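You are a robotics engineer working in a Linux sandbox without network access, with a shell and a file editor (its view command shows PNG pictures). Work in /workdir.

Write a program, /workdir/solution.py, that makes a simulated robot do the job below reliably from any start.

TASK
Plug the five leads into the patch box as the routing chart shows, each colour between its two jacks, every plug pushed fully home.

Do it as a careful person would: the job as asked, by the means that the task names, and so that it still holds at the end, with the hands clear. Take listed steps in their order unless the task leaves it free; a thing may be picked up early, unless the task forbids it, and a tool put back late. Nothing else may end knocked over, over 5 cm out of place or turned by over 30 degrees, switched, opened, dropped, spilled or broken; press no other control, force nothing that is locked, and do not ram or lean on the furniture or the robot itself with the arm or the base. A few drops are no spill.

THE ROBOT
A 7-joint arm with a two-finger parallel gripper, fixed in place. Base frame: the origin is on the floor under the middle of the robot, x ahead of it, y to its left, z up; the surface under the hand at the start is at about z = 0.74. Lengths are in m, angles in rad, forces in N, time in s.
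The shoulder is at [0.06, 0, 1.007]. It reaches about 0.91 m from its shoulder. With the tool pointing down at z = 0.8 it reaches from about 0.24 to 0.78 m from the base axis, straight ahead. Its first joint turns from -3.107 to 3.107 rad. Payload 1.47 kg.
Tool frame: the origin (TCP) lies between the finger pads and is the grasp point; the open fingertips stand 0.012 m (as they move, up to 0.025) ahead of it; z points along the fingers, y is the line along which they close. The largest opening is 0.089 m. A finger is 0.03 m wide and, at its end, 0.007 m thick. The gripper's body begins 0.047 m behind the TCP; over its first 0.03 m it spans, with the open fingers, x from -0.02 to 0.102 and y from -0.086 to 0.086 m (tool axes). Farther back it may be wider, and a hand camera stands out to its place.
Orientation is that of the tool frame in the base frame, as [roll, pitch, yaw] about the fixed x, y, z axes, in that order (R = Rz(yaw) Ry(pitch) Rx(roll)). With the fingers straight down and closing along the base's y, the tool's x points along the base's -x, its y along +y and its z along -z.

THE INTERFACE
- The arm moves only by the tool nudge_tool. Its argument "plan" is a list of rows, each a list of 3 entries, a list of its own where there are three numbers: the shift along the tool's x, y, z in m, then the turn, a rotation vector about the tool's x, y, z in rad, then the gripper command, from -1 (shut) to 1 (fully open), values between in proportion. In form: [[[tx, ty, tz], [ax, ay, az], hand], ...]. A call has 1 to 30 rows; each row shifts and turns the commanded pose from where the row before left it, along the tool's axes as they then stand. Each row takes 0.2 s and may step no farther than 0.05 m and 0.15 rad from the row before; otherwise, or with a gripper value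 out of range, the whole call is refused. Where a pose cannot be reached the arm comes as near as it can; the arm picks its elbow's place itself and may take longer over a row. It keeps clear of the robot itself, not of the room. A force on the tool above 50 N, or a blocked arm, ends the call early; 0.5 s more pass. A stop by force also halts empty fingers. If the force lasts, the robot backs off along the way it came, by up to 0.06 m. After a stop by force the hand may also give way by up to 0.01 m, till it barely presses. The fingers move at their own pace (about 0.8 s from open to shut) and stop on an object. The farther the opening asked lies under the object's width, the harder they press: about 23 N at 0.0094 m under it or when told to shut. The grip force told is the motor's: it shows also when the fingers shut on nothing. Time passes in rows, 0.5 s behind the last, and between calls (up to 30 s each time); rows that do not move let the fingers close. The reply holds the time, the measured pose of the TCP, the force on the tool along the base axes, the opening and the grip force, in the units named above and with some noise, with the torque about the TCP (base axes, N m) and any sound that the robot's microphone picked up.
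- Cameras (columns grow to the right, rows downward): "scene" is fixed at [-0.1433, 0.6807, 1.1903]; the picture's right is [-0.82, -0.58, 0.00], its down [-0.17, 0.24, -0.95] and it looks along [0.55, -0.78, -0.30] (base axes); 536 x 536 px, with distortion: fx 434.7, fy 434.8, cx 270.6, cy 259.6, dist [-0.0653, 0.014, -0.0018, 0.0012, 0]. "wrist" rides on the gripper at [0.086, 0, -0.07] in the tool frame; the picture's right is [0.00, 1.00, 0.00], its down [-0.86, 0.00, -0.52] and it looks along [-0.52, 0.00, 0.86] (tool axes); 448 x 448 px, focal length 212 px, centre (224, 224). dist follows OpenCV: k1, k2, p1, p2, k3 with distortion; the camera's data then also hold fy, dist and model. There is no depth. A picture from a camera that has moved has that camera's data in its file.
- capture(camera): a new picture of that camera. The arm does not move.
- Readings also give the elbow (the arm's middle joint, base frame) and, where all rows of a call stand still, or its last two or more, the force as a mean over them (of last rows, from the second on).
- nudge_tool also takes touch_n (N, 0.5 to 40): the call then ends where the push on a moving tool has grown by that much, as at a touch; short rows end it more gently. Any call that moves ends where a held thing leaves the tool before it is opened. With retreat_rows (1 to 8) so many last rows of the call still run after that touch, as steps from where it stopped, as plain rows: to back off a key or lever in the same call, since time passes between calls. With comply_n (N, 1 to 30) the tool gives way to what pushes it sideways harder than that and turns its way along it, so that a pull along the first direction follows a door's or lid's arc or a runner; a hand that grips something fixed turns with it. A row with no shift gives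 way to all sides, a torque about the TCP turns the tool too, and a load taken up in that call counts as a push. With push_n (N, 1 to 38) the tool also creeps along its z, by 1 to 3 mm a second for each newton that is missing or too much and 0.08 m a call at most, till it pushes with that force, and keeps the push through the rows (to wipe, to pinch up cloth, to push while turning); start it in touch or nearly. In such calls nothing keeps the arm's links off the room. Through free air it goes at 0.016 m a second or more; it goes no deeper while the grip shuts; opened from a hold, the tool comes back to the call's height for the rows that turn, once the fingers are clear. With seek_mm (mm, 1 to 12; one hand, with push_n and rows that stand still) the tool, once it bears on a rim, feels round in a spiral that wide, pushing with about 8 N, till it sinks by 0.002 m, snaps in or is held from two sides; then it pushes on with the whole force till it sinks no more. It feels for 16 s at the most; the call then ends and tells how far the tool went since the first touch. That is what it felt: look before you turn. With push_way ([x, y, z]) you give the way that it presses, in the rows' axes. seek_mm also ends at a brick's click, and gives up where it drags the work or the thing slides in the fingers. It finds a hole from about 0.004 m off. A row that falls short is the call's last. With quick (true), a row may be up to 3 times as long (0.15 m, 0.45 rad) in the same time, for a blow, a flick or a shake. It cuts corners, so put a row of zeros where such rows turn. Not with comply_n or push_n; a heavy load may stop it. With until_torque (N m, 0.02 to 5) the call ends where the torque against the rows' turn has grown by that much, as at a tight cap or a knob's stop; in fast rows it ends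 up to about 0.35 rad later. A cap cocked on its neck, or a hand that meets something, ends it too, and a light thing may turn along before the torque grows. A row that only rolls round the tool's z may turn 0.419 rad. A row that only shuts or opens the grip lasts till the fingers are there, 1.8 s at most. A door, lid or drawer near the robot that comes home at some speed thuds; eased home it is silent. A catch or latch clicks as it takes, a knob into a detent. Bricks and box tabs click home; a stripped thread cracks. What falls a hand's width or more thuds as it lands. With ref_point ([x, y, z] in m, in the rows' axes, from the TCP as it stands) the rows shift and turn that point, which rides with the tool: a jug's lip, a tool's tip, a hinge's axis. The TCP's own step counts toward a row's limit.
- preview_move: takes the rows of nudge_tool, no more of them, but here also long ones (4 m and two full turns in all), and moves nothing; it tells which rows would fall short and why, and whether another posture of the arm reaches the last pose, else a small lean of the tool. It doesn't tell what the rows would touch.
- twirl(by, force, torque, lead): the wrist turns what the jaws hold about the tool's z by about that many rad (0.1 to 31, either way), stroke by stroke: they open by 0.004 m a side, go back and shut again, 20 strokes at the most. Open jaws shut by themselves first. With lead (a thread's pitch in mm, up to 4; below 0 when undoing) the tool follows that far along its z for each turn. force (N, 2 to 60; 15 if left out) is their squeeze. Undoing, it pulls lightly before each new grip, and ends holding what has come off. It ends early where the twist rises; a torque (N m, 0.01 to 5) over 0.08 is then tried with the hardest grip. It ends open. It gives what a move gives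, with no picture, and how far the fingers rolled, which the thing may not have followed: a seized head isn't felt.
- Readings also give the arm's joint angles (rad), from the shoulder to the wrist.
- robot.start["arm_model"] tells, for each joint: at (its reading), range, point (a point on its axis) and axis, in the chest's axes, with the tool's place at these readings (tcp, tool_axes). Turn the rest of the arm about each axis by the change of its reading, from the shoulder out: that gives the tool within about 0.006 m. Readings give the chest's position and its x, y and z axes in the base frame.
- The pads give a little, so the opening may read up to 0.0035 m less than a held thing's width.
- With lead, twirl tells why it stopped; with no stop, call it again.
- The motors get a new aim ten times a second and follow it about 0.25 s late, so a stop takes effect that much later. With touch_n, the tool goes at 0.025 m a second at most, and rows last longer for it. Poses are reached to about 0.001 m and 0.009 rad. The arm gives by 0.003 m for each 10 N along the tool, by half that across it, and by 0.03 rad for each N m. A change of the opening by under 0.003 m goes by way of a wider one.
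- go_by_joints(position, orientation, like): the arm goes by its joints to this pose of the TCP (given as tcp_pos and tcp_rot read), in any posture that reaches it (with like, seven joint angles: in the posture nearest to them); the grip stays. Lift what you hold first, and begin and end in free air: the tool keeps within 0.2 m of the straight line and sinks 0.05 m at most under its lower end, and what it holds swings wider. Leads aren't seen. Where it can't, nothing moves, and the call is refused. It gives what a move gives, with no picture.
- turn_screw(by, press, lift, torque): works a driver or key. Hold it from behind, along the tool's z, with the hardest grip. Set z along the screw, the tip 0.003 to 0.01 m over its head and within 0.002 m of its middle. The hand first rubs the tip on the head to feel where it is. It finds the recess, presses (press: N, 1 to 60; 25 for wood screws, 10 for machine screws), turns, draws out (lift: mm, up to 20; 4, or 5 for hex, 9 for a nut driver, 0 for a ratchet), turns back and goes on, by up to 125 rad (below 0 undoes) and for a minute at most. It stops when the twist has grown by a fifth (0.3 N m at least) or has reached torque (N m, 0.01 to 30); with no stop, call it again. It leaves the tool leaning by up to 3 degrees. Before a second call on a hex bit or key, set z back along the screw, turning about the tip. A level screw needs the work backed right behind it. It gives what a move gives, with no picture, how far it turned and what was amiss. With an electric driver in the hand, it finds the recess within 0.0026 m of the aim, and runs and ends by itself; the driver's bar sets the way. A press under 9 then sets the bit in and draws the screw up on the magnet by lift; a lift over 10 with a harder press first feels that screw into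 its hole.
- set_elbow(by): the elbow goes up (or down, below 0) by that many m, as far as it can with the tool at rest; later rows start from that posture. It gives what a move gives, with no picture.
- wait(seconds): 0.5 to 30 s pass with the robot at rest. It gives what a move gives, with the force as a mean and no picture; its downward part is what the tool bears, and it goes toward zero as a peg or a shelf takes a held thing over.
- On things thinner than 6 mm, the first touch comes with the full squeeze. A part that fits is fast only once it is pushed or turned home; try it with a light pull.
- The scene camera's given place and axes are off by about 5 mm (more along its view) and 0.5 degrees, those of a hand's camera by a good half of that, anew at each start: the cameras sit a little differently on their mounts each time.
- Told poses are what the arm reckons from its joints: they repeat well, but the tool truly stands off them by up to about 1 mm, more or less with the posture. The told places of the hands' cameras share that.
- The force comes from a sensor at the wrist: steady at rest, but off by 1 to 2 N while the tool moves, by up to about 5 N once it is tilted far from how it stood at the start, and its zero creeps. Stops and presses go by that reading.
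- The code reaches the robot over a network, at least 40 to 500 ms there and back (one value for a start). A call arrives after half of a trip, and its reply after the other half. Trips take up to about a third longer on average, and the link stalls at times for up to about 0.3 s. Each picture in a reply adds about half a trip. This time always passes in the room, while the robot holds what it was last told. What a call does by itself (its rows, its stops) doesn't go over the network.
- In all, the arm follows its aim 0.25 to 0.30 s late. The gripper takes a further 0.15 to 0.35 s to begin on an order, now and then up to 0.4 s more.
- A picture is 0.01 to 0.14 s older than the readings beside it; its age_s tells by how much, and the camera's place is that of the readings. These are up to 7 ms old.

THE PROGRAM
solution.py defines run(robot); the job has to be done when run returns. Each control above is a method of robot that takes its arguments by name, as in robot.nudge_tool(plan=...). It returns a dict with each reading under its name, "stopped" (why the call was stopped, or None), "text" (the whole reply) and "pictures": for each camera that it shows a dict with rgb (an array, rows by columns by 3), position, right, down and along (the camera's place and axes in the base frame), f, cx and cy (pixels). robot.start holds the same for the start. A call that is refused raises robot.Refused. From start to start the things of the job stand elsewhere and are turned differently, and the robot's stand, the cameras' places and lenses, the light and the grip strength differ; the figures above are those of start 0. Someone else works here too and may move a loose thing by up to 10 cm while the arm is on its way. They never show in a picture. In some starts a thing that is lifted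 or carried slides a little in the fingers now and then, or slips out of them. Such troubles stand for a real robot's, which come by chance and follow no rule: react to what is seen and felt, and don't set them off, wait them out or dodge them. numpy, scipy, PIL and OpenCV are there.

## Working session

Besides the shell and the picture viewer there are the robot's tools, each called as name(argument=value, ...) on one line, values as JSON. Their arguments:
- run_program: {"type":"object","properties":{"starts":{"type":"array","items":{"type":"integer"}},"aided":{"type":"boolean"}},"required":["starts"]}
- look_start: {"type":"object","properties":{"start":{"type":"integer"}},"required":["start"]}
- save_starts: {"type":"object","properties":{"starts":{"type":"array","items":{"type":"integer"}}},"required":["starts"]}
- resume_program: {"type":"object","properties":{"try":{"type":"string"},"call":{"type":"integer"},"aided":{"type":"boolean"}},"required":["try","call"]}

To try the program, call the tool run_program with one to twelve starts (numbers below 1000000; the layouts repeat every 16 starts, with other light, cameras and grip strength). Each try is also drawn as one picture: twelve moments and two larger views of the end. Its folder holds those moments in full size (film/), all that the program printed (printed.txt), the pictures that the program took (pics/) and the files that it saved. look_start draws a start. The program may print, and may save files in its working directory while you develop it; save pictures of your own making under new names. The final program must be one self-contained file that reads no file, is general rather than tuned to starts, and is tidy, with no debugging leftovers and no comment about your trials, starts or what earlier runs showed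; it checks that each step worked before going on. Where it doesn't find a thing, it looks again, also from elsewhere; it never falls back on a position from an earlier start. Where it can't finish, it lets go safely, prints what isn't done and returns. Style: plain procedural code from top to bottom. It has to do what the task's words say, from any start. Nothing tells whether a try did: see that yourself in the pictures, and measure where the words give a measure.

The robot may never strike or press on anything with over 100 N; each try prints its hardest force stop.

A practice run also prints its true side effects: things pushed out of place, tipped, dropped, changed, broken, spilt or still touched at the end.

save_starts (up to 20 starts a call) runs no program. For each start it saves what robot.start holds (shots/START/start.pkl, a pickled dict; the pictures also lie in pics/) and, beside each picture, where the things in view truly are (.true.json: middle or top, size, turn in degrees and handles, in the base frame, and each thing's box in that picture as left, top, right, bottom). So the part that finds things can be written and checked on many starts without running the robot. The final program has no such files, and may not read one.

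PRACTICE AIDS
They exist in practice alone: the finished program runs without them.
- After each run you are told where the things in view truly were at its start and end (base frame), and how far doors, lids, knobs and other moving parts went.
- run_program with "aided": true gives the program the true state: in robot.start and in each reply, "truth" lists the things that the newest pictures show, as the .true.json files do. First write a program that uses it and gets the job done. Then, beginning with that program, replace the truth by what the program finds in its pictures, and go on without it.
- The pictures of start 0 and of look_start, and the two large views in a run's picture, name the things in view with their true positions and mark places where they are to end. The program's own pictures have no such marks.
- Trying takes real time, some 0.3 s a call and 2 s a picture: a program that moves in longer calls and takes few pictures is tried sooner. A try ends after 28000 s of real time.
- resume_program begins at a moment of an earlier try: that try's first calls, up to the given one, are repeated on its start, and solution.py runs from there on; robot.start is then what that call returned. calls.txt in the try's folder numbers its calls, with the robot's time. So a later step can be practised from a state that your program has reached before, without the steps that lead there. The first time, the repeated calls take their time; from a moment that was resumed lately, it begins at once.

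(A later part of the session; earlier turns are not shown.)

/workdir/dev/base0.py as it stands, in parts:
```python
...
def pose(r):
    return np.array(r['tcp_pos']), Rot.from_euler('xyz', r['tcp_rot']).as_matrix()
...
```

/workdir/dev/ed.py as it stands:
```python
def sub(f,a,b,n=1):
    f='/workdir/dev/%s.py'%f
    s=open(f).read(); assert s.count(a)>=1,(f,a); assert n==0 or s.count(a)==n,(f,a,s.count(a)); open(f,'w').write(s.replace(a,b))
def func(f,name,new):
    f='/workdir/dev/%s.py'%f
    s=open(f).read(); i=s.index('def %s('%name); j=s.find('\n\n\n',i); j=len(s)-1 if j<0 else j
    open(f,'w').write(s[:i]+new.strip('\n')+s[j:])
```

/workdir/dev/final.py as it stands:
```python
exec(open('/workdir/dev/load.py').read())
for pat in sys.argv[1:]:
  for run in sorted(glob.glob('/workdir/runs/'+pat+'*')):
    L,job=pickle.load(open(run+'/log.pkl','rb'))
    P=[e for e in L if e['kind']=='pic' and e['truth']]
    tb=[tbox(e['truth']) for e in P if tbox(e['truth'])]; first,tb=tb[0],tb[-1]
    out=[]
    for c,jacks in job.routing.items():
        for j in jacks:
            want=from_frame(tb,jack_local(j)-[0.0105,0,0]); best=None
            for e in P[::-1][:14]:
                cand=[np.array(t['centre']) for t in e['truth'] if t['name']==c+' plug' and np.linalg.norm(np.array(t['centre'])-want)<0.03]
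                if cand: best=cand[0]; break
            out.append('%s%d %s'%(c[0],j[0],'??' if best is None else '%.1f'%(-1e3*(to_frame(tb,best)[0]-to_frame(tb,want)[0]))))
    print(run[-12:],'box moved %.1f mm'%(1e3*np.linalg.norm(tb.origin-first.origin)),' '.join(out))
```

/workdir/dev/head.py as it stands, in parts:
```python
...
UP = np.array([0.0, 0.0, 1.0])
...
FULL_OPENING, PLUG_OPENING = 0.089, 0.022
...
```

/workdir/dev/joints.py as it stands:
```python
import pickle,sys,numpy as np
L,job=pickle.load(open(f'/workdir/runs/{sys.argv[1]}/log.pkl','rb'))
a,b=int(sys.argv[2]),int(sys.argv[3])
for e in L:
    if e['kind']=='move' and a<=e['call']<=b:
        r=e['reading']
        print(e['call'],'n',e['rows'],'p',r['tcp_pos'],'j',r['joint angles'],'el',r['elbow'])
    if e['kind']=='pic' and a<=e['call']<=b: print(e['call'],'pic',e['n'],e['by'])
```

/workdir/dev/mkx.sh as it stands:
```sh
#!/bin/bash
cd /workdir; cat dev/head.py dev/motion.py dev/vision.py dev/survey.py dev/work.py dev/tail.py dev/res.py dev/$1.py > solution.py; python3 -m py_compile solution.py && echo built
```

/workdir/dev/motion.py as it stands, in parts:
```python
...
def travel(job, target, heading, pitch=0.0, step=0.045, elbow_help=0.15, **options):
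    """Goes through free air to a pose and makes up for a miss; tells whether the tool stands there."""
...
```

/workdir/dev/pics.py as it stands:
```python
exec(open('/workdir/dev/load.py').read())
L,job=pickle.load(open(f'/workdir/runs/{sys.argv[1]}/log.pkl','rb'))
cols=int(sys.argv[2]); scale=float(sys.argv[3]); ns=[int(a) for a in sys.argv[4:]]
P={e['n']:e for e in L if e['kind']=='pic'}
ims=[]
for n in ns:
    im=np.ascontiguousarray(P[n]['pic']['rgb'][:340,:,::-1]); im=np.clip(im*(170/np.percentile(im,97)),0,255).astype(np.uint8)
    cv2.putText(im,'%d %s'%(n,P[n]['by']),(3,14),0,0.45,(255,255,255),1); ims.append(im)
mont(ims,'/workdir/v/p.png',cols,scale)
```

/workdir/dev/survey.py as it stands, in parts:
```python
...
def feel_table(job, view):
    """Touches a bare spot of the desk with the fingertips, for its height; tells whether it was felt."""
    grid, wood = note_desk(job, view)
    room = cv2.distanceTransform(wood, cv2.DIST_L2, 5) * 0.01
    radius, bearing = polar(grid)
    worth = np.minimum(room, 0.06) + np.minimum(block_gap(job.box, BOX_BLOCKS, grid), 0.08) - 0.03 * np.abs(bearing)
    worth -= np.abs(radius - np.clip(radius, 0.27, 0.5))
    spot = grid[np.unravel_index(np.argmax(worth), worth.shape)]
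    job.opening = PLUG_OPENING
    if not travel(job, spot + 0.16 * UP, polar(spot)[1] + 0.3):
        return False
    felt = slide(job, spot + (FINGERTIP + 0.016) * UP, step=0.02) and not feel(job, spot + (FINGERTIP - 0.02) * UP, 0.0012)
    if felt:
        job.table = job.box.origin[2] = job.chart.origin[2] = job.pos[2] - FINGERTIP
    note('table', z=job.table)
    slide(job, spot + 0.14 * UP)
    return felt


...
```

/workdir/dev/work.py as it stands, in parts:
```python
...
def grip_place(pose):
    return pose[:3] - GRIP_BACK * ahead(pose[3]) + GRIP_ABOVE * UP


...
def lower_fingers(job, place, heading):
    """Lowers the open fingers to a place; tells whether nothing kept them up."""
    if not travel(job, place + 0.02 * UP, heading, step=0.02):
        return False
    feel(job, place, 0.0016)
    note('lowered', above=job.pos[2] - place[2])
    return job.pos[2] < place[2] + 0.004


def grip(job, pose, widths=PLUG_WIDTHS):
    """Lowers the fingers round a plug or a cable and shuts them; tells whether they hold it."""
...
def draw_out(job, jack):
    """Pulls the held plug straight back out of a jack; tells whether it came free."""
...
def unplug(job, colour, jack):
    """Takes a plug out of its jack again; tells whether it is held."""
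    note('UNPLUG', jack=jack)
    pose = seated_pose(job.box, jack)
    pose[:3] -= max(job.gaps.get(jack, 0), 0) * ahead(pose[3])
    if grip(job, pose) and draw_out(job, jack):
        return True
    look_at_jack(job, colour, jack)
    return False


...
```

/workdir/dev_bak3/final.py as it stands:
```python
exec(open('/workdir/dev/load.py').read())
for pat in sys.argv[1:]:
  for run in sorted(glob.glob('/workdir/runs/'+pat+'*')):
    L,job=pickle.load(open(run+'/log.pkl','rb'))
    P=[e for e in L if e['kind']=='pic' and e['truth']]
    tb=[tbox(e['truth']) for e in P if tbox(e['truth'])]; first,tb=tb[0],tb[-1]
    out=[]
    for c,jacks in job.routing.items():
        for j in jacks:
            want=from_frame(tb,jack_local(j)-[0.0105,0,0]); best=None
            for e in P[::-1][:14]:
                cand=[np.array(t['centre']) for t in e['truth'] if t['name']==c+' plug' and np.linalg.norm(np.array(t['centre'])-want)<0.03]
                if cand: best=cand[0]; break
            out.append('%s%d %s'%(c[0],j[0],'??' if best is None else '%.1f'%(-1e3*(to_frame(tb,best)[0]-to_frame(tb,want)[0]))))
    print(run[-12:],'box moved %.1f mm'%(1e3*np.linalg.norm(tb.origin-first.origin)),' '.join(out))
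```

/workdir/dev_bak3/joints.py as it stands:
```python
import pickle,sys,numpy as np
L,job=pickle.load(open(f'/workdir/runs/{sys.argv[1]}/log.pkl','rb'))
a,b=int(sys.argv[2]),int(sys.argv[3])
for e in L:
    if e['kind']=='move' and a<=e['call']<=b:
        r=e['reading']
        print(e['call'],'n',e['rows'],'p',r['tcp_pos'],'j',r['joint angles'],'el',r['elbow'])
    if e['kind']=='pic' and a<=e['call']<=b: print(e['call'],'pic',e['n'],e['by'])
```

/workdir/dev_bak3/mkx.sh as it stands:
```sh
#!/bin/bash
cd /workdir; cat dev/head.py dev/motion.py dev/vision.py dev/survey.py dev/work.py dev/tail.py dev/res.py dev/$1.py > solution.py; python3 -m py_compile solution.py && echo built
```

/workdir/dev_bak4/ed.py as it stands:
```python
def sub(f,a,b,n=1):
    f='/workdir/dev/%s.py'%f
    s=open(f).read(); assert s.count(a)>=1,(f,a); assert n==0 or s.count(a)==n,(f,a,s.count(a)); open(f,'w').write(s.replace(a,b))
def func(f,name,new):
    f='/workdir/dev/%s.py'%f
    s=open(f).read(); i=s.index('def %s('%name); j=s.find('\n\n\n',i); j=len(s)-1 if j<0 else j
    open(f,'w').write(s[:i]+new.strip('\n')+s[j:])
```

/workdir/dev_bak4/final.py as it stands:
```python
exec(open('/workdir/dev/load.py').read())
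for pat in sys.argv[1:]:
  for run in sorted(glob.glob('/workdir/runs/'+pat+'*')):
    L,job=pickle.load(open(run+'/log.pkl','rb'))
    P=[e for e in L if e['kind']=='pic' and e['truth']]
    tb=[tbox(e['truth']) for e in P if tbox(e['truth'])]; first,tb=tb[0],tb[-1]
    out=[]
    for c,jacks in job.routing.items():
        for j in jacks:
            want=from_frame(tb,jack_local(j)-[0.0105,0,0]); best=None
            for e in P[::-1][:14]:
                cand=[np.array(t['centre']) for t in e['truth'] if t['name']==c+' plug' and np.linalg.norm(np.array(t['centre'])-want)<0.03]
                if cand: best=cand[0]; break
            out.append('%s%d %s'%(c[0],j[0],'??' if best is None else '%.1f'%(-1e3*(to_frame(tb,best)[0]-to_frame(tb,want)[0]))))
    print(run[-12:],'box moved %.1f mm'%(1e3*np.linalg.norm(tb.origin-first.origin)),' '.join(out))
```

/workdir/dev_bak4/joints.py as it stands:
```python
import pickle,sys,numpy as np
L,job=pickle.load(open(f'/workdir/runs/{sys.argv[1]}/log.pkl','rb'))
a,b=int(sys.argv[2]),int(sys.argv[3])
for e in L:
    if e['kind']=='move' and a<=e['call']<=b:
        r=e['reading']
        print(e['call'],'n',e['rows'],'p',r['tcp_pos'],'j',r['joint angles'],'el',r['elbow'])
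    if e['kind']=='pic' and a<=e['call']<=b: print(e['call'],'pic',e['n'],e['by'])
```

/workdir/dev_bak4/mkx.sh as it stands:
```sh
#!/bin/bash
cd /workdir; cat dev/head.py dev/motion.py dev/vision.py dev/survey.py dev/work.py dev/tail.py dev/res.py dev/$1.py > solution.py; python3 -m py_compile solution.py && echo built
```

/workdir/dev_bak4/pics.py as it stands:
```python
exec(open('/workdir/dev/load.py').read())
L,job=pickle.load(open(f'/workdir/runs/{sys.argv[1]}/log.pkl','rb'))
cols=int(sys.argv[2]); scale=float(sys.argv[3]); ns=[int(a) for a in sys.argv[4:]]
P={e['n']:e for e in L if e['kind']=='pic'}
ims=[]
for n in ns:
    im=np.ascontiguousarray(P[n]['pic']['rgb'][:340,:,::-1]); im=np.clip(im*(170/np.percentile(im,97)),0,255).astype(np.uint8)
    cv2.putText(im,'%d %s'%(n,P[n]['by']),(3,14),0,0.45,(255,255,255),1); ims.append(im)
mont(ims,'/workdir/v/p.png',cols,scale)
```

```bash
cd /workdir; python3 dev/brief.py 040 q | cut -c1-260; python3 dev/final.py 040
```

```text
== 040_start384 end 1041s c422 p95 seeks 6 All five leads are plugged in.
39s c24 p9 orange,(0,0) take0.90 spot[-0.1,0.34] r0.128 box9+0 HAND1/6 push1 16.8 seek 10.5 p2(4.3 s0 13N) p2(2.4 s0 14N) p2(1.0 s0 14N) p2(-0.9 s1 15N) p2(-1.8 s1 15N) p2(-2.3 s1 18N) seat-1.0
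383s c150 p30 red,(1,3) EFFORT1 take0.94 box9+3 h-1/1 push1 10.1 p2(1.1 s0 9N) p2(-2.3 s1 14N) p2(-2.3 s1 17N) seat-1.5
== 040_start385 end 1097s c402 p90 seeks 2 All five leads are plugged in.
== 040_start386 end 951s c401 p91 seeks 4 All five leads are plugged in.
918s c374 p79 inspect,(9,9) seatNONE seat-0.5 seat-1.0 seat-1.0 seat-0.5 seat-1.0 seat-1.0 seat-1.0 seat-1.0 seat-0.5 seat-1.0
== 040_start387 end 1004s c423 p96 seeks 4 All five leads are plugged in.
421s c173 p37 red,(1,3) EFFORT1 take0.96 box8+4 h-2/1 push1 10.0 p2(1.6 s0 10N) p2(-2.2 s1 12N) p2(-2.4 s1 19N) seat-1.5
520s c218 p50 blue,(1,0) take0.90 box4+5 HAND3/5 push1 25.2 seek 10.1 p2(7.4 s0 18N) p2(3.8 s0 15N) p2(2.2 s0 14N) p2(0.6 s0 15N) p2(-0.6 s0 15N) p2(-2.0 s1 15N) p2(-3.1 s1 17N) seat-2.5
== 040_start388 end 1075s c407 p90 seeks 3 All five leads are plugged in.
== 040_start389 end 1082s c459 p104 seeks 5 All five leads are plugged in.
384s c148 p30 red,(1,3) take0.37
      c157 p33 UNSURE reversed_score=0.3962
      c157 p33 FAILED step=red
412s c157 p33 red,(1,3) EFFORT1 take0.96 box8+3 h-0/-0 push1 16.7 seek 3.8 p2(1.0 s0 10N) p2(-1.3 s1 14N) p2(-1.6 s1 17N) seat-1.0
931s c369 p81 yellow,(1,6) take0.94
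      c382 p84 SHORT pos=(0.3246, -0.2736, 0.7891) why=: row 1 (row 1: joint 1, 7 at its end (1 is at the shoulder); short by 0.003 m and 0.0 rad) joints allow a turn abou
      c384 p84 SHORT pos=(0.3234, -0.2729, 0.7847) why=: row 4 (row 4: joint 1, 7 at its end (1 is at the shoulder); short by 0.003 m and 0.0 rad) joints allow a turn abou
      c386 p84 SHORT pos=(0.3239, -0.2720, 0.7808) why=: row 3 (row 3: joint 1, 7 at its end (1 is at the shoulder); short by 0.003 m and 0.0 rad) joints allow a turn abou
      c388 p84 SHORT pos=(0.3241, -0.2716, 0.7770) why=: row 3 (row 3: joint 1, 7 at its end (1 is at the shoulder); short by 0.003 m and 0.0 rad) joints allow a turn abou LOW9.7
  !!   971s c390 p84 WEDGE
      c392 p84 SHORT pos=(0.3286, -0.2793, 0.7883) why=: row 2 (row 2: joint 1, 7 at its end (1 is at the shoulder); short by 0.017 m and 0.017 rad) joints allow a turn ab
      c394 p84 SHORT pos=(0.3385, -0.2941, 0.7890) why=: row 3 (row 3: joint 1, 7 at its end (1 is at the shoulder); short by 0.006 m and 0.052 rad) joints allow a turn ab
      c396 p84 SHORT pos=(0.3418, -0.2996, 0.7872) why=: row 4 (row 4: joint 1, 7 at its end (1 is at the shoulder); short by 0.003 m and 0.087 rad) joints allow a turn ab GRIP a20.9 w21.5
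      c399 p84 FAILED step=yellow
1048s c431 p91 inspect,(9,9) seatNONE seat-0.5 seat-1.0 seat-1.0 seat-0.5 seatNONE seat-1.0 seat-1.5 seat-1.0 seat-1.0 seat-1.0 seat-1.0
== 040_start390 end 925s c403 p90 seeks 4 All five leads are plugged in.
== 040_start391 end 992s c405 p90 seeks 10 All five leads are plugged in.
461s c177 p37 orange,(1,1) take0.96
      c189 p41 ASIDE side=1.0000 box4+4 h-2/-1 push1 28.9 seek 6.0 p2(-0.1 s1 9N) p2(-0.9 s1 18N) seat-1.0
== 040_start392 end 1060s c445 p96 seeks 7 All five leads are plugged in.
514s c213 p44 blue,(1,0) take0.69 box4+5 HAND4/-20 spot[-0.07,0.36] r0.117 TW
      c232 p49 PUTDOWN pose=[0.42, 0.345, 0.7465, 1.1654, 0.0]
      c239 p49 FAILED step=blue
879s c355 p70 yellow,(1,6) take0.93
      c367 p74 ASIDE side=-1.0000 box4+4 h-0/0 push1 27.8 seek 6.7 p2(1.9 s0 10N) p2(-0.7 s1 13N) p2(-1.0 s1 17N) seat-1.5
== 040_start395 end 977s c430 p97 seeks 3 All five leads are plugged in.
410s c173 p37 red,(1,3) EFFORT1 take0.93 box5+4 h2/1 push1 10.7 p2(0.4 s1 9N) p2(-1.1 s1 16N) seat-1.5
574s c249 p57 yellow,(0,5) take0.93 spot[-0.04,-0.31] r0.050 box4+5 HAND2/4 push1 15.7 p2(0.1 s1 9N) p2(-0.7 s1 16N) p2(-0.7 s1 18N) seat-0.5
675s c288 p64 green,(0,4) take0.94 LOW8.5
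  !!   714s c308 p68 WEDGE spot[-0.06,0.26] r0.095 box4+6 HAND-3/-5 push1 21.6 seek 1.3 p2(1.2 s1 10N) p2(0.8 s1 18N) seat-1.5
== 040_start397 end 972s c408 p90 seeks 4 All five leads are plugged in.
== 040_start398 end 929s c399 p90 seeks 6 All five leads are plugged in.
832s c342 p72 green,(1,2) take0.90 box2+9 HAND-1/-7 push1 9.5 p2(0.6 s0 9N) p2(-2.5 s1 11N) p2(-2.6 s1 21N) seat-2.0
040_start384 box moved 0.0 mm r0 0.7 r1 0.6 o0 0.2 o1 0.6 y0 0.6 y1 1.0 g0 1.1 g1 0.1 b0 0.2 b1 0.1
040_start385 box moved 0.0 mm r0 0.7 r1 0.8 o0 1.8 o1 1.1 y0 -0.9 y1 -0.7 g0 0.3 g1 0.9 b0 0.6 b1 1.2
040_start386 box moved 0.0 mm r0 1.7 r1 0.8 o0 1.8 o1 1.1 y0 0.1 y1 0.3 g0 0.3 g1 1.0 b0 1.5 b1 1.2
040_start387 box moved 0.0 mm r0 0.1 r1 -0.2 o0 -0.1 o1 -0.6 y0 0.7 y1 0.2 g0 0.5 g1 -0.5 b0 0.3 b1 -0.7
040_start388 box moved 0.0 mm r0 0.2 r1 0.5 o0 0.0 o1 0.2 y0 0.8 y1 1.0 g0 0.7 g1 0.3 b0 0.4 b1 0.0
040_start389 box moved 0.0 mm r0 0.4 r1 0.1 o0 1.3 o1 0.8 y0 -0.0 y1 -0.3 g0 -0.2 g1 -0.0 b0 0.6 b1 0.7
040_start390 box moved 0.0 mm r0 0.6 r1 0.6 o0 1.4 o1 1.2 y0 0.4 y1 0.2 g0 0.2 g1 0.4 b0 0.8 b1 1.1
040_start391 box moved 0.0 mm r0 0.9 r1 -0.1 o0 0.5 o1 1.0 y0 0.0 y1 -0.4 g0 0.4 g1 0.5 b0 0.5 b1 0.4
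040_start392 box moved 0.0 mm r0 0.9 r1 0.9 o0 0.6 o1 0.7 y0 0.8 y1 0.9 g0 0.9 g1 1.0 b0 0.3 b1 0.4
040_start395 box moved 0.0 mm r0 -0.8 r1 0.5 o0 -1.0 o1 -0.8 y0 0.8 y1 1.0 g0 0.7 g1 0.4 b0 0.4 b1 -1.0
040_start397 box moved 0.0 mm r0 0.5 r1 0.5 o0 0.5 o1 0.5 y0 0.5 y1 0.5 g0 0.5 g1 0.5 b0 0.5 b1 0.5
040_start398 box moved 0.0 mm r0 0.6 r1 0.6 o0 0.4 o1 0.2 y0 0.4 y1 0.2 g0 0.2 g1 0.4 b0 0.8 b1 1.1
```

```bash
cd /workdir && python3 dev/joints.py 040_start389 369 406 | cut -c1-150; sed -n '/c369 /,/c406 /p' runs/040_start389/out.txt | cut -c1-200 | head -12
```

```text
369 pic 81 look_at_jack
370 n 9 p [0.4359, 0.0917, 1.1905] j [2.108, 0.454, -2.251, 1.611, 0.361, 1.815, 2.292] el [0.044, 0.106, 1.285]
372 n 5 p [0.3991, -0.0051, 1.1597] j [-0.124, -0.415, 0.077, 1.887, 0.033, 1.672, 2.805] el [-0.009, 0.0129, 1.296]
373 pic 82 look_over_box
374 n 12 p [0.3421, -0.3028, 0.897] j [-2.026, -0.248, 1.173, 2.353, 0.293, 0.906, 3.054] el [0.1259, 0.025, 1.296]
375 pic 83 look_down_at
376 n 4 p [0.3239, -0.2763, 0.8167] j [-2.332, -0.344, 1.555, 2.525, 0.552, 0.702, 2.875] el [0.166, 0.0349, 1.2829]
377 pic 84 take_plug
378 n 30 p [0.325, -0.2761, 0.796] j [-2.745, -0.113, 1.963, 2.559, 0.195, 0.546, -0.965] el [0.1282, -0.0241, 1.296]
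379 n 17 p [0.3242, -0.2756, 0.7867] j [-3.065, -0.103, 2.281, 2.571, 0.152, 0.506, -3.063] el [0.1269, -0.0349, 1.295]
380 n 3 p [0.3238, -0.2739, 0.7871] j [-3.054, -0.098, 2.274, 2.574, 0.126, 0.506, -3.056] el [0.1249, -0.0351, 1.2949]
381 n 3 p [0.3238, -0.2743, 0.7883] j [-3.053, -0.093, 2.271, 2.574, 0.119, 0.51, -3.058] el [0.1241, -0.0351, 1.2959]
382 n 13 p [0.3246, -0.2736, 0.7891] j [-3.049, -0.089, 2.269, 2.573, 0.113, 0.511, -3.051] el [0.1229, -0.035, 1.2961]
383 n 1 p [0.3237, -0.2739, 0.7876] j [-3.053, -0.096, 2.271, 2.574, 0.124, 0.508, -3.061] el [0.125, -0.0342, 1.295]
384 n 14 p [0.3234, -0.2729, 0.7847] j [-3.053, -0.105, 2.274, 2.58, 0.141, 0.497, -3.074] el [0.1278, -0.0341, 1.2949]
385 n 1 p [0.3241, -0.2725, 0.7832] j [-3.044, -0.113, 2.272, 2.578, 0.14, 0.492, -3.056] el [0.131, -0.033, 1.2939]
386 n 11 p [0.3239, -0.272, 0.7808] j [-3.046, -0.124, 2.279, 2.58, 0.155, 0.487, -3.067] el [0.133, -0.033, 1.294]
387 n 1 p [0.3238, -0.2721, 0.7792] j [-3.044, -0.124, 2.278, 2.588, 0.161, 0.468, -3.068] el [0.1341, -0.033, 1.2931]
388 n 9 p [0.3241, -0.2716, 0.777] j [-3.039, -0.136, 2.279, 2.587, 0.162, 0.463, -3.063] el [0.137, -0.0318, 1.2927]
389 n 1 p [0.3232, -0.2705, 0.776] j [-3.039, -0.136, 2.281, 2.592, 0.164, 0.459, -3.065] el [0.137, -0.0318, 1.2927]
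390 n 1 p [0.3233, -0.2706, 0.7761] j [-3.039, -0.136, 2.281, 2.592, 0.164, 0.459, -3.065] el [0.137, -0.0318, 1.2927]
391 n 1 p [0.3227, -0.2709, 0.7881] j [-3.005, -0.079, 2.231, 2.592, 0.068, 0.494, -2.997] el [0.1201, -0.0342, 1.297]
392 n 4 p [0.3286, -0.2793, 0.7883] j [-3.025, -0.122, 2.25, 2.555, 0.152, 0.506, -3.068] el [0.133, -0.0331, 1.2941]
393 n 3 p [0.3287, -0.2797, 0.7885] j [-2.882, -0.164, 2.115, 2.539, 0.22, 0.532, -2.815] el [0.1439, -0.0241, 1.292]
394 n 5 p [0.3385, -0.2941, 0.789] j [-3.053, -0.199, 2.269, 2.477, 0.265, 0.553, -3.068] el [0.1541, -0.032, 1.288]
395 n 3 p [0.3386, -0.2934, 0.7887] j [-2.946, -0.232, 2.169, 2.471, 0.332, 0.569, -2.813] el [0.163, -0.024, 1.285]
396 n 6 p [0.3418, -0.2996, 0.7872] j [-3.061, -0.232, 2.276, 2.45, 0.314, 0.565, -3.061] el [0.164, -0.0321, 1.2841]
397 n 1 p [0.3417, -0.2994, 0.7871] j [-3.061, -0.232, 2.276, 2.45, 0.314, 0.565, -3.061] el [0.164, -0.0321, 1.2841]
398 n 3 p [0.3415, -0.2992, 0.8071] j [-2.941, -0.175, 2.143, 2.449, 0.237, 0.616, -3.005] el [0.146, -0.0281, 1.2909]
399 n 3 p [0.3424, -0.299, 0.8672] j [-2.658, 0.155, 1.859, 2.398, -0.223, 0.805, -2.662] el [0.0559, -0.0589, 1.2991]
400 n 10 p [0.3423, -0.2991, 1.1906] j [-2.613, 0.365, 2.121, 1.536, -0.314, 1.789, -2.361] el [0.015, -0.0781, 1.291]
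402 n 5 p [0.3987, -0.0061, 1.1603] j [-0.131, -0.417, 0.08, 1.887, 0.031, 1.672, 2.803] el [-0.0101, 0.0131, 1.296]
403 pic 85 look_over_box
404 n 12 p [0.3406, -0.3017, 0.8965] j [-1.997, -0.239, 1.145, 2.358, 0.276, 0.904, 3.06] el [0.124, 0.0242, 1.2971]
405 n 3 p [0.3429, -0.3018, 0.8966] j [-2.002, -0.23, 1.155, 2.351, 0.269, 0.904, 3.07] el [0.123, 0.022, 1.2969]
406 pic 86 look_down_at
  931s c369 p81 seated jack=(1, 2) gap=-0.0010
  931s c369 p81 step step=(yellow, (1, 6))
  939s c373 p82 stock score=0.7729 shift=[0.0008, -0.0001, 0.0] turn=0.0130
  943s c375 p83 choose effort=0 known=[0.325, -0.2783, 0.7466, 5.319, 0.0] plugs=((0.0534, [0.3256, -0.2777, 0.7466, 5.3307, 0.0]))
  945s c377 p84 take colour=yellow first=[0.3256, -0.2777, 0.7466, 5.3307, 0.0] free=[0.3258, -0.2779, 0.7461, 5.3254, -0.0177] free_score=0.9428 flat=[0.3255, -0.2775, 0.7466, 5.3218, 0.0] flat_score
  960s c382 p84 SHORT pos=(0.3246, -0.2736, 0.7891) why=: row 1 (row 1: joint 1, 7 at its end (1 is at the shoulder); short by 0.003 m and 0.0 rad) joints allow a turn about the tool's z
  963s c384 p84 SHORT pos=(0.3234, -0.2729, 0.7847) why=: row 4 (row 4: joint 1, 7 at its end (1 is at the shoulder); short by 0.003 m and 0.0 rad) joints allow a turn about the tool's z
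  966s c386 p84 SHORT pos=(0.3239, -0.2720, 0.7808) why=: row 3 (row 3: joint 1, 7 at its end (1 is at the shoulder); short by 0.003 m and 0.0 rad) joints allow a turn about the tool's z
  968s c388 p84 SHORT pos=(0.3241, -0.2716, 0.7770) why=: row 3 (row 3: joint 1, 7 at its end (1 is at the shoulder); short by 0.003 m and 0.0 rad) joints allow a turn about the tool's z
  971s c390 p84 lowered above=0.0097
  971s c390 p84 WEDGE 
  972s c392 p84 SHORT pos=(0.3286, -0.2793, 0.7883) why=: row 2 (row 2: joint 1, 7 at its end (1 is at the shoulder); short by 0.017 m and 0.017 rad) joints allow a turn about the tool's
```

```bash
cd /workdir && cat > /tmp/wind.py <<'E'
import pickle,glob,sys,numpy as np
n=0
for d in sorted(glob.glob('/workdir/runs/02[8-9]*')+glob.glob('/workdir/runs/03[05]*')+glob.glob('/workdir/runs/040*')):
    try: L,job=pickle.load(open(d+'/log.pkl','rb'))
    except Exception as e: continue
    last=None; down=None; take=None
    for e in L:
        if e['kind']=='move': last=e['reading']
        if e['kind']=='pic' and e['by']=='look_down_at': down=last
        if e['kind']=='pic' and e['by']=='take_plug': take=last
        if e['kind']=='UNPLUG': take=None
        if e['kind']=='grip' and take is not None:
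            n+=1
            j=[r['joint angles'] for r in (down,take,last)]
            p=last['tcp_pos']; b=np.arctan2(p[1],p[0]-0.06)
            flip1=abs(j[0][6]-j[1][6])>4; flip2=abs(j[1][6]-j[2][6])>4
            if flip1 or flip2 or abs(j[2][0])>2.4: print(d.split('/')[-1],'t%.0f'%last['time'],'flip',int(flip1),int(flip2),'j1',[x[0] for x in j],'j7',[x[6] for x in j],'b %.2f'%b,'above %.4f'%e['above'],e['width'])
            take=None
print(n)
E
python3 /tmp/wind.py
```

```text
029_start354 t849 flip 0 0 j1 [-2.702, -2.667, -2.733] j7 [2.522, 2.438, 2.395] b -0.82 above 0.0000 0.0128
029_start357 t801 flip 1 0 j1 [-0.363, 0.459, 0.368] j7 [-2.782, 2.527, 2.442] b -0.51 above 0.0000 0.0128
029_start357 t862 flip 0 0 j1 [-1.972, -2.358, -2.648] j7 [3.067, 2.965, 2.669] b -0.80 above 0.0000 0.0128
030_start364 t903 flip 0 0 j1 [-2.414, -2.396, -2.477] j7 [2.882, 2.786, 2.716] b -0.21 above 0.0000 0.0128
030_start365 t935 flip 1 0 j1 [-1.754, -0.967, -0.963] j7 [3.019, -3.002, -2.985] b -0.85 above 0.0000 0.0129
030_start366 t2296 flip 1 0 j1 [0.504, -0.129, -0.065] j7 [2.702, -2.049, -1.995] b 0.96 above 0.0000 0.0127
035_start381 t942 flip 1 0 j1 [-1.812, -1.033, -1.03] j7 [3.019, -3.002, -2.979] b -0.85 above 0.0000 0.0129
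040_start386 t882 flip 0 0 j1 [-2.143, -2.459, -2.646] j7 [3.046, 2.801, 2.58] b -0.72 above 0.0000 0.0129
040_start389 t888 flip 1 0 j1 [-0.258, 0.562, 0.459] j7 [-2.815, 2.407, 2.347] b -0.51 above 0.0000 0.0129
040_start389 t979 flip 0 1 j1 [-2.026, -2.332, -3.061] j7 [3.054, 2.875, -3.061] b -0.82 above 0.0209 0.0215
040_start389 t1008 flip 0 0 j1 [-2.002, -2.307, -2.628] j7 [3.07, 3.04, 2.7] b -0.81 above 0.0000 0.0129
040_start392 t400 flip 1 0 j1 [-1.607, -2.456, -2.531] j7 [2.545, -3.063, -3.058] b 0.45 above 0.0000 0.013
040_start397 t301 flip 1 0 j1 [0.41, -0.199, -0.094] j7 [2.801, -2.313, -2.253] b 1.13 above 0.0000 0.0128
040_start397 t900 flip 1 0 j1 [-1.833, -0.988, -0.983] j7 [2.995, -3.007, -2.976] b -0.87 above 0.0000 0.0128
408
```

```bash
cd /workdir && python3 - <<'E'
exec(open('dev/ed.py').read())
sub('work','''    if not travel(job, place + 0.02 * UP, heading, step=0.02):
''','''    if not travel(job, place + 0.02 * UP, heading, step=0.02, elbow_help=0.3):
''')
sub('work','''    if grip(job, pose) and draw_out(job, jack):
''','''    job.opening = PLUG_OPENING
    if travel(job, grip_place(pose) + 0.08 * UP, pose[3]) and grip(job, pose) and draw_out(job, jack):
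''')
E
python3 dev/pics.py 040_start392 4 1 45 46 47 48 49 50 51 52;  python3 dev/brief.py 040_start392 | sed -n 7,12p | cut -c1-250
```

```text
442s c180 p37 orange,(1,1) take0.95 box6+4 h-2/1 push1 26.0 seek 4.0 p2(2.1 s0 13N) p2(-0.5 s0 12N) p2(-2.2 s1 15N) p2(-2.6 s1 19N) seat-1.5
514s c213 p44 blue,(1,0) take0.69 box4+5 HAND4/-20 spot[-0.07,0.36] r0.117 TW
      c232 p49 PUTDOWN pose=[0.42, 0.345, 0.7465, 1.1654, 0.0]
      c239 p49 FAILED step=blue
592s c239 p49 blue,(1,0) take0.91 box4+5 h-2/-0 push1 19.0 seek 6.0 p2(2.9 s0 15N) p2(1.3 s0 14N) p2(-0.0 s0 15N) p2(-1.4 s1 15N) p2(-2.0 s1 17N) seat-2.0
661s c275 p56 yellow,(0,5) take0.92 spot[0.07,-0.3] r0.105 box4+6 h-4/-1 push1 28.0 seek 5.1 p2(2.3 s0 11N) p2(-0.5 s1 12N) p2(-0.8 s1 18N) seat-1.5
```

View /workdir/v/p.png

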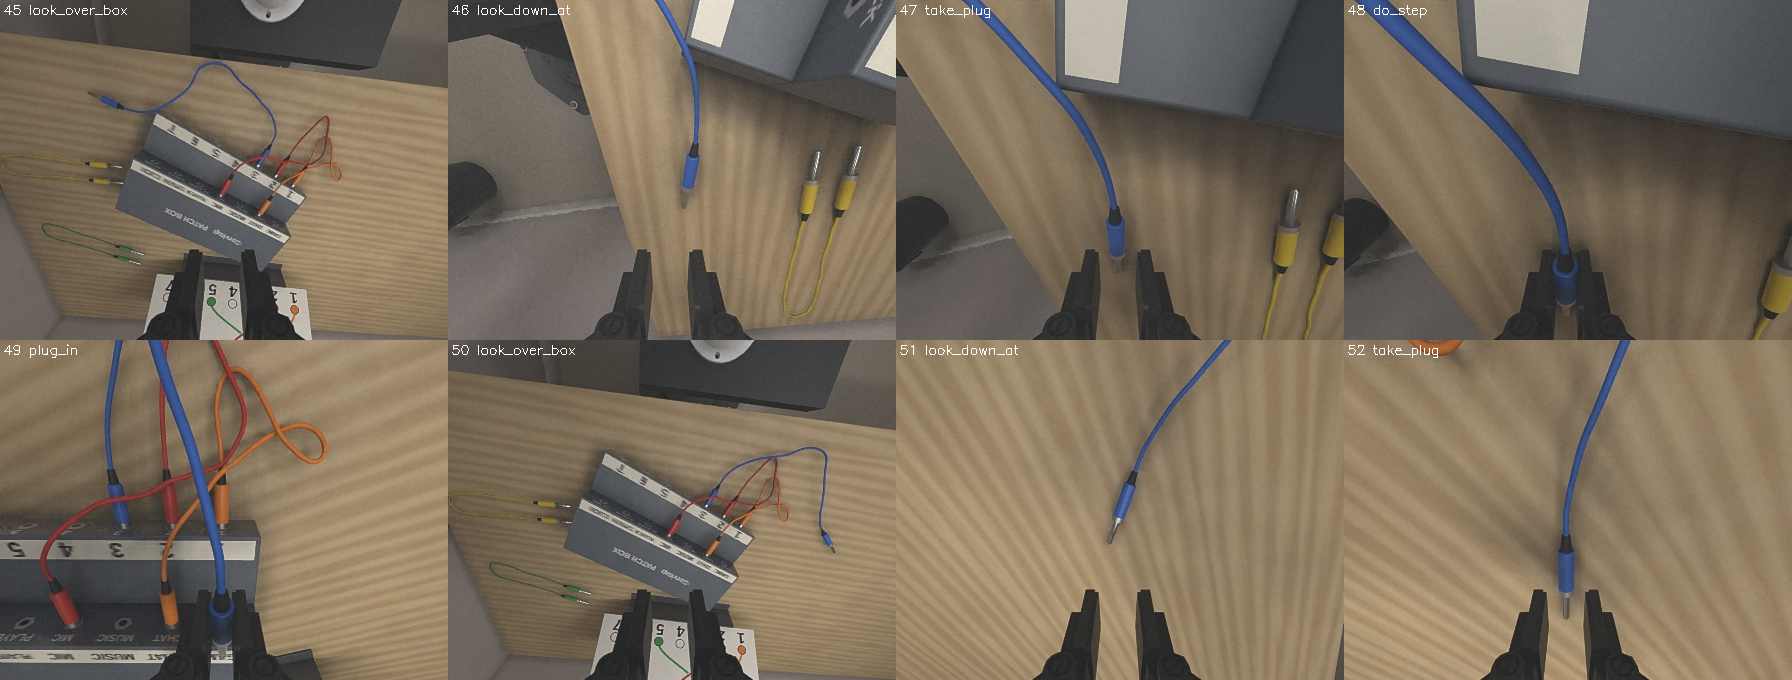

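```bash
cd /workdir && cat dev/faults.py; bash dev/mkx.sh jams
```

```text
import sys as _sys
_plain_send, _plain_step = send, do_step
def send(job, poses, **options):
    if not hasattr(DEV, 'rng'): DEV.rng = np.random.default_rng(int(abs(job.pos @ [1e4, 1e5, 1e6]))); DEV.drops = 0
    names, f = [], _sys._getframe()
    while f: names.append(f.f_code.co_name); f = f.f_back
    if holding(job) and len(poses) > 1 and ('carry' in names or 'lay_lead' in names or 'plug_in' in names) and 'insert' not in names and DEV.drops < 3 and DEV.rng.random() < 0.05:
        DEV.drops += 1
        _plain_send(job, poses[:1 + DEV.rng.integers(len(poses))])
        note('DROP', pos=job.pos, local=to_frame(job.box, job.pos), where=[n for n in names if n in ('carry', 'lay_lead', 'plug_in', 'draw_aside', 'put_down')])
        job.opening = 0.03; _plain_send(job, [(job.pos, job.axes)])
        job.opening = 0.0; _plain_send(job, [(job.pos, job.axes)])
        job.reading['stopped'] = 'the held thing left'
        return False
    return _plain_send(job, poses, **options)
def do_step(job, colour):
    if DEV.rng.random() < 0.04:
        a = DEV.rng.random() * 6.28; d = DEV.rng.uniform(0.02, 0.1)
        job.box = SimpleNamespace(origin=job.box.origin + d * ahead(a), heading=job.box.heading + DEV.rng.normal() * 0.1)
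        note('BOXSHIFT', d=d, a=a)
    if DEV.rng.random() < 0.1:
        shift = 0.1 * ahead(DEV.rng.random() * 6.28)
        job.loose[colour] = [p + np.append(shift, [0, 0]) for p in job.loose[colour]]
        note('LEADSHIFT', shift=shift)
    return _plain_step(job, colour)
built
```

run_program(starts=[408,411,399,403,409,412], aided=true)

```text
start 408: the program ran to its end; ended at 1567 s after 672 calls; force stops 0; side effects: none; picture: runs/041_start408/film.png
truly, at the start (base frame, m): blue lead middle [0.496, -0.472, 0.742]; blue plug middle [0.472, -0.33, 0.746], turned -7.0 degrees; blue plug middle [0.512, -0.329, 0.746], turned -4.0 degrees; orange lead middle [0.221, -0.48, 0.742]; orange plug middle [0.216, -0.337, 0.746], turned 179.0 degrees; orange plug middle [0.255, -0.341, 0.746], turned -151.0 degrees; green lead middle [0.621, -0.435, 0.742]; green plug middle [0.643, -0.293, 0.746], turned -24.0 degrees; green plug middle [0.682, -0.305, 0.746], turned 172.0 degrees; red lead middle [0.34, -0.498, 0.742]; red plug middle [0.317, -0.356, 0.746], turned -5.0 degrees; red plug middle [0.357, -0.358, 0.746], turned -174.0 degrees; yellow lead middle [0.418, -0.463, 0.742]; yellow plug middle [0.398, -0.321, 0.746], turned -175.0 degrees; yellow plug middle [0.438, -0.321, 0.746], turned -80.0 degrees
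truly, at the end (base frame, m): blue lead middle [0.348, 0.049, 0.796]; blue plug middle [0.35, 0.029, 0.766], turned -119.0 degrees; blue plug middle [0.462, 0.086, 0.818], turned 67.0 degrees; orange lead middle [0.314, 0.149, 0.772]; orange plug middle [0.443, 0.041, 0.818], turned 68.0 degrees; orange plug middle [0.388, 0.117, 0.766], turned 107.0 degrees; green lead middle [0.284, -0.056, 0.78]; green plug middle [0.313, -0.059, 0.766], turned 73.0 degrees; green plug middle [0.424, -0.003, 0.818], turned 67.0 degrees; red lead middle [0.27, 0.026, 0.775]; red plug middle [0.369, 0.073, 0.766], turned -115.0 degrees; red plug middle [0.405, -0.047, 0.818], turned -116.0 degrees; yellow lead middle [0.246, -0.176, 0.762]; yellow plug middle [0.348, -0.179, 0.818], turned -113.0 degrees; yellow plug middle [0.294, -0.104, 0.766], turned 67.0 degrees; patch box middle [0.434, -0.059, 0.792], turned -113.0 degrees
All five leads are plugged in.

start 411: the program ran to its end; ended at 1882 s after 834 calls; force stops 0; side effects: none; picture: runs/041_start411/film.png
truly, at the start (base frame, m): blue lead middle [0.594, -0.309, 0.743]; blue plug middle [0.556, -0.179, 0.746], turned -180.0 degrees; blue plug middle [0.616, -0.156, 0.747], turned 20.0 degrees; orange lead middle [0.349, -0.33, 0.742]; orange plug middle [0.327, -0.188, 0.746], turned -167.0 degrees; orange plug middle [0.367, -0.188, 0.746], turned -134.0 degrees; green lead middle [0.631, -0.22, 0.743]; green plug middle [0.688, -0.086, 0.746], turned 146.0 degrees; green plug middle [0.722, -0.11, 0.746], turned 152.0 degrees; red lead middle [0.279, -0.177, 0.734]; red plug middle [0.33, -0.044, 0.746], turned 149.0 degrees; red plug middle [0.364, -0.064, 0.746], turned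 149.0 degrees; yellow lead middle [0.462, -0.271, 0.742]; yellow plug middle [0.425, -0.132, 0.746], turned -168.0 degrees; yellow plug middle [0.465, -0.128, 0.746], turned -138.0 degrees; patch box middle [0.534, 0.115, 0.792], turned -91.0 degrees
truly, at the end (base frame, m): blue lead middle [0.366, 0.172, 0.773]; blue plug middle [0.424, 0.165, 0.766], turned 48.0 degrees; blue plug middle [0.507, 0.259, 0.818], turned 86.0 degrees; orange lead middle [0.368, 0.187, 0.764]; orange plug middle [0.505, 0.211, 0.818], turned 93.0 degrees; orange plug middle [0.427, 0.261, 0.766], turned -92.0 degrees; green lead middle [0.34, 0.154, 0.767]; green plug middle [0.504, 0.164, 0.818], turned -97.0 degrees; green plug middle [0.422, 0.07, 0.766], turned 85.0 degrees; red lead middle [0.358, 0.125, 0.766]; red plug middle [0.426, 0.213, 0.766], turned 89.0 degrees; red plug middle [0.503, 0.116, 0.818], turned 91.0 degrees; yellow lead middle [0.398, -0.05, 0.764]; yellow plug middle [0.5, -0.028, 0.818], turned -92.0 degrees; yellow plug middle [0.421, 0.021, 0.766], turned -91.0 degrees; patch box middle [0.534, 0.115, 0.792], turned -91.0 degrees
All five leads are plugged in.

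start 399: the program ran to its end; ended at 1352 s after 581 calls; force stops 0; side effects: none; picture: runs/041_start399/film.png
truly, at the start (base frame, m): blue lead middle [0.507, -0.293, 0.742]; blue plug middle [0.472, -0.153, 0.746], turned -2.0 degrees; blue plug middle [0.512, -0.149, 0.746], turned 1.0 degrees; orange lead middle [0.252, -0.23, 0.742]; orange plug middle [0.233, -0.088, 0.746], turned -176.0 degrees; orange plug middle [0.274, -0.089, 0.746], turned -145.0 degrees; green lead middle [0.602, -0.32, 0.742]; green plug middle [0.629, -0.179, 0.746], turned -26.0 degrees; green plug middle [0.667, -0.191, 0.746], turned 171.0 degrees; red lead middle [0.346, -0.319, 0.742]; red plug middle [0.31, -0.18, 0.746], turned 1.0 degrees; red plug middle [0.35, -0.176, 0.746], turned -147.0 degrees; yellow lead middle [0.426, -0.3, 0.742]; yellow plug middle [0.391, -0.161, 0.746], turned -169.0 degrees; yellow plug middle [0.431, -0.157, 0.746], turned -138.0 degrees; patch box middle [0.486, 0.118, 0.792], turned -77.0 degrees
truly, at the end (base frame, m): blue lead middle [0.28, 0.163, 0.776]; blue plug middle [0.367, 0.14, 0.766], turned 110.0 degrees; blue plug middle [0.424, 0.251, 0.818], turned -77.0 degrees; orange lead middle [0.276, 0.222, 0.778]; orange plug middle [0.434, 0.205, 0.818], turned 103.0 degrees; orange plug middle [0.346, 0.233, 0.766], turned -77.0 degrees; green lead middle [0.316, 0.043, 0.777]; green plug middle [0.388, 0.047, 0.766], turned -77.0 degrees; green plug middle [0.445, 0.158, 0.818], turned -76.0 degrees; red lead middle [0.304, 0.186, 0.773]; red plug middle [0.356, 0.187, 0.766], turned -78.0 degrees; red plug middle [0.456, 0.111, 0.818], turned -72.0 degrees; yellow lead middle [0.326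, -0.069, 0.771]; yellow plug middle [0.399, 0.0, 0.766], turned -79.0 degrees; yellow plug middle [0.488, -0.029, 0.818], turned -78.0 degrees; patch box middle [0.486, 0.118, 0.792], turned -77.0 degrees
All five leads are plugged in.

start 403: the program ran to its end; ended at 1147 s after 512 calls; force stops 0; side effects: none; picture: runs/041_start403/film.png
truly, at the start (base frame, m): blue lead middle [0.503, -0.25, 0.742]; blue plug middle [0.474, -0.109, 0.746], turned -5.0 degrees; blue plug middle [0.514, -0.107, 0.746], turned -3.0 degrees; orange lead middle [0.236, -0.296, 0.742]; orange plug middle [0.235, -0.152, 0.746], turned 174.0 degrees; orange plug middle [0.275, -0.158, 0.746], turned -25.0 degrees; green lead middle [0.64, -0.279, 0.742]; green plug middle [0.589, -0.145, 0.746], turned 6.0 degrees; green plug middle [0.628, -0.136, 0.746], turned -158.0 degrees; red lead middle [0.25, -0.184, 0.747]; red plug middle [0.265, -0.047, 0.746], turned 179.0 degrees; red plug middle [0.308, -0.053, 0.746], turned 154.0 degrees; yellow lead middle [0.394, -0.248, 0.742]; yellow plug middle [0.393, -0.105, 0.746], turned 178.0 degrees; yellow plug middle [0.433, -0.11, 0.746], turned -152.0 degrees; patch box middle [0.473, 0.145, 0.792], turned -97.0 degrees
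truly, at the end (base frame, m): blue lead middle [0.287, 0.261, 0.785]; blue plug middle [0.369, 0.207, 0.766], turned 87.0 degrees; blue plug middle [0.461, 0.292, 0.818], turned -99.0 degrees; orange lead middle [0.291, 0.253, 0.767]; orange plug middle [0.381, 0.302, 0.766], turned -103.0 degrees; orange plug middle [0.455, 0.244, 0.818], turned -100.0 degrees; green lead middle [0.288, 0.134, 0.776]; green plug middle [0.357, 0.111, 0.766], turned 85.0 degrees; green plug middle [0.449, 0.196, 0.818], turned -97.0 degrees; red lead middle [0.3, 0.246, 0.771]; red plug middle [0.375, 0.254, 0.766], turned 81.0 degrees; red plug middle [0.443, 0.149, 0.818], turned -99.0 degrees; yellow lead middle [0.327, 0.062, 0.79]; yellow plug middle [0.351, 0.064, 0.766], turned -78.0 degrees; yellow plug middle [0.425, 0.006, 0.818], turned 83.0 degrees; patch box middle [0.473, 0.145, 0.792], turned -97.0 degrees
All five leads are plugged in.

start 409: the program ran to its end; ended at 1393 s after 563 calls; force stops 0; side effects: none; picture: runs/041_start409/film.png
truly, at the start (base frame, m): blue lead middle [0.483, -0.322, 0.742]; blue plug middle [0.469, -0.179, 0.746], turned -10.0 degrees; blue plug middle [0.509, -0.18, 0.746], turned -8.0 degrees; orange lead middle [0.259, -0.191, 0.744]; orange plug middle [0.229, -0.052, 0.746], turned -176.0 degrees; orange plug middle [0.269, -0.051, 0.746], turned -111.0 degrees; green lead middle [0.552, -0.344, 0.742]; green plug middle [0.556, -0.2, 0.746], turned -17.0 degrees; green plug middle [0.596, -0.207, 0.746], turned -180.0 degrees; red lead middle [0.25, -0.302, 0.742]; red plug middle [0.236, -0.159, 0.746], turned -13.0 degrees; red plug middle [0.276, -0.16, 0.747], turned -179.0 degrees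; yellow lead middle [0.383, -0.308, 0.742]; yellow plug middle [0.348, -0.169, 0.746], turned -169.0 degrees; yellow plug middle [0.388, -0.165, 0.746], turned -139.0 degrees
truly, at the end (base frame, m): blue lead middle [0.308, 0.18, 0.786]; blue plug middle [0.362, 0.177, 0.766], turned 78.0 degrees; blue plug middle [0.461, 0.252, 0.818], turned -102.0 degrees; orange lead middle [0.284, 0.246, 0.785]; orange plug middle [0.45, 0.206, 0.818], turned 76.0 degrees; orange plug middle [0.383, 0.27, 0.766], turned 81.0 degrees; green lead middle [0.28, 0.102, 0.776]; green plug middle [0.34, 0.083, 0.766], turned -108.0 degrees; green plug middle [0.44, 0.159, 0.818], turned -102.0 degrees; red lead middle [0.283, 0.156, 0.783]; red plug middle [0.372, 0.224, 0.766], turned -105.0 degrees; red plug middle [0.429, 0.112, 0.818], turned -104.0 degrees; yellow lead middle [0.31, 0.044, 0.795]; yellow plug middle [0.329, 0.037, 0.766], turned -107.0 degrees; yellow plug middle [0.396, -0.029, 0.818], turned 77.0 degrees; patch box middle [0.459, 0.105, 0.792], turned -103.0 degrees
All five leads are plugged in.

start 412: the program ran to its end; ended at 1241 s after 563 calls; force stops 0; side effects: none; picture: runs/041_start412/film.png
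truly, at the start (base frame, m): blue lead middle [0.542, -0.289, 0.742]; blue plug middle [0.52, -0.147, 0.746], turned -7.0 degrees; blue plug middle [0.56, -0.146, 0.746], turned -5.0 degrees; orange lead middle [0.291, -0.214, 0.742]; orange plug middle [0.28, -0.071, 0.746], turned -178.0 degrees; orange plug middle [0.32, -0.074, 0.746], turned -148.0 degrees; green lead middle [0.723, -0.28, 0.742]; green plug middle [0.662, -0.151, 0.746], turned 10.0 degrees; green plug middle [0.7, -0.139, 0.746], turned -154.0 degrees; red lead middle [0.392, -0.248, 0.742]; red plug middle [0.369, -0.106, 0.746], turned -6.0 degrees; red plug middle [0.409, -0.105, 0.746], turned -150.0 degrees; yellow lead middle [0.462, -0.242, 0.742]; yellow plug middle [0.442, -0.1, 0.746], turned -176.0 degrees; yellow plug middle [0.482, -0.1, 0.746], turned -145.0 degrees; patch box middle [0.507, 0.179, 0.792], turned -78.0 degrees
truly, at the end (base frame, m): blue lead middle [0.298, 0.269, 0.774]; blue plug middle [0.389, 0.203, 0.766], turned 103.0 degrees; blue plug middle [0.447, 0.314, 0.818], turned -80.0 degrees; orange lead middle [0.301, 0.223, 0.762]; orange plug middle [0.369, 0.297, 0.766], turned 114.0 degrees; orange plug middle [0.457, 0.267, 0.818], turned -81.0 degrees; green lead middle [0.349, 0.133, 0.783]; green plug middle [0.409, 0.11, 0.766], turned -80.0 degrees; green plug middle [0.467, 0.22, 0.818], turned 102.0 degrees; red lead middle [0.328, 0.15, 0.776]; red plug middle [0.379, 0.25, 0.766], turned -79.0 degrees; red plug middle [0.477, 0.173, 0.818], turned -78.0 degrees; yellow lead middle [0.368, 0.014, 0.778]; yellow plug middle [0.419, 0.063, 0.766], turned -78.0 degrees; yellow plug middle [0.507, 0.032, 0.818], turned -80.0 degrees; patch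 box middle [0.507, 0.18, 0.792], turned -78.0 degrees
All five leads are plugged in.
```

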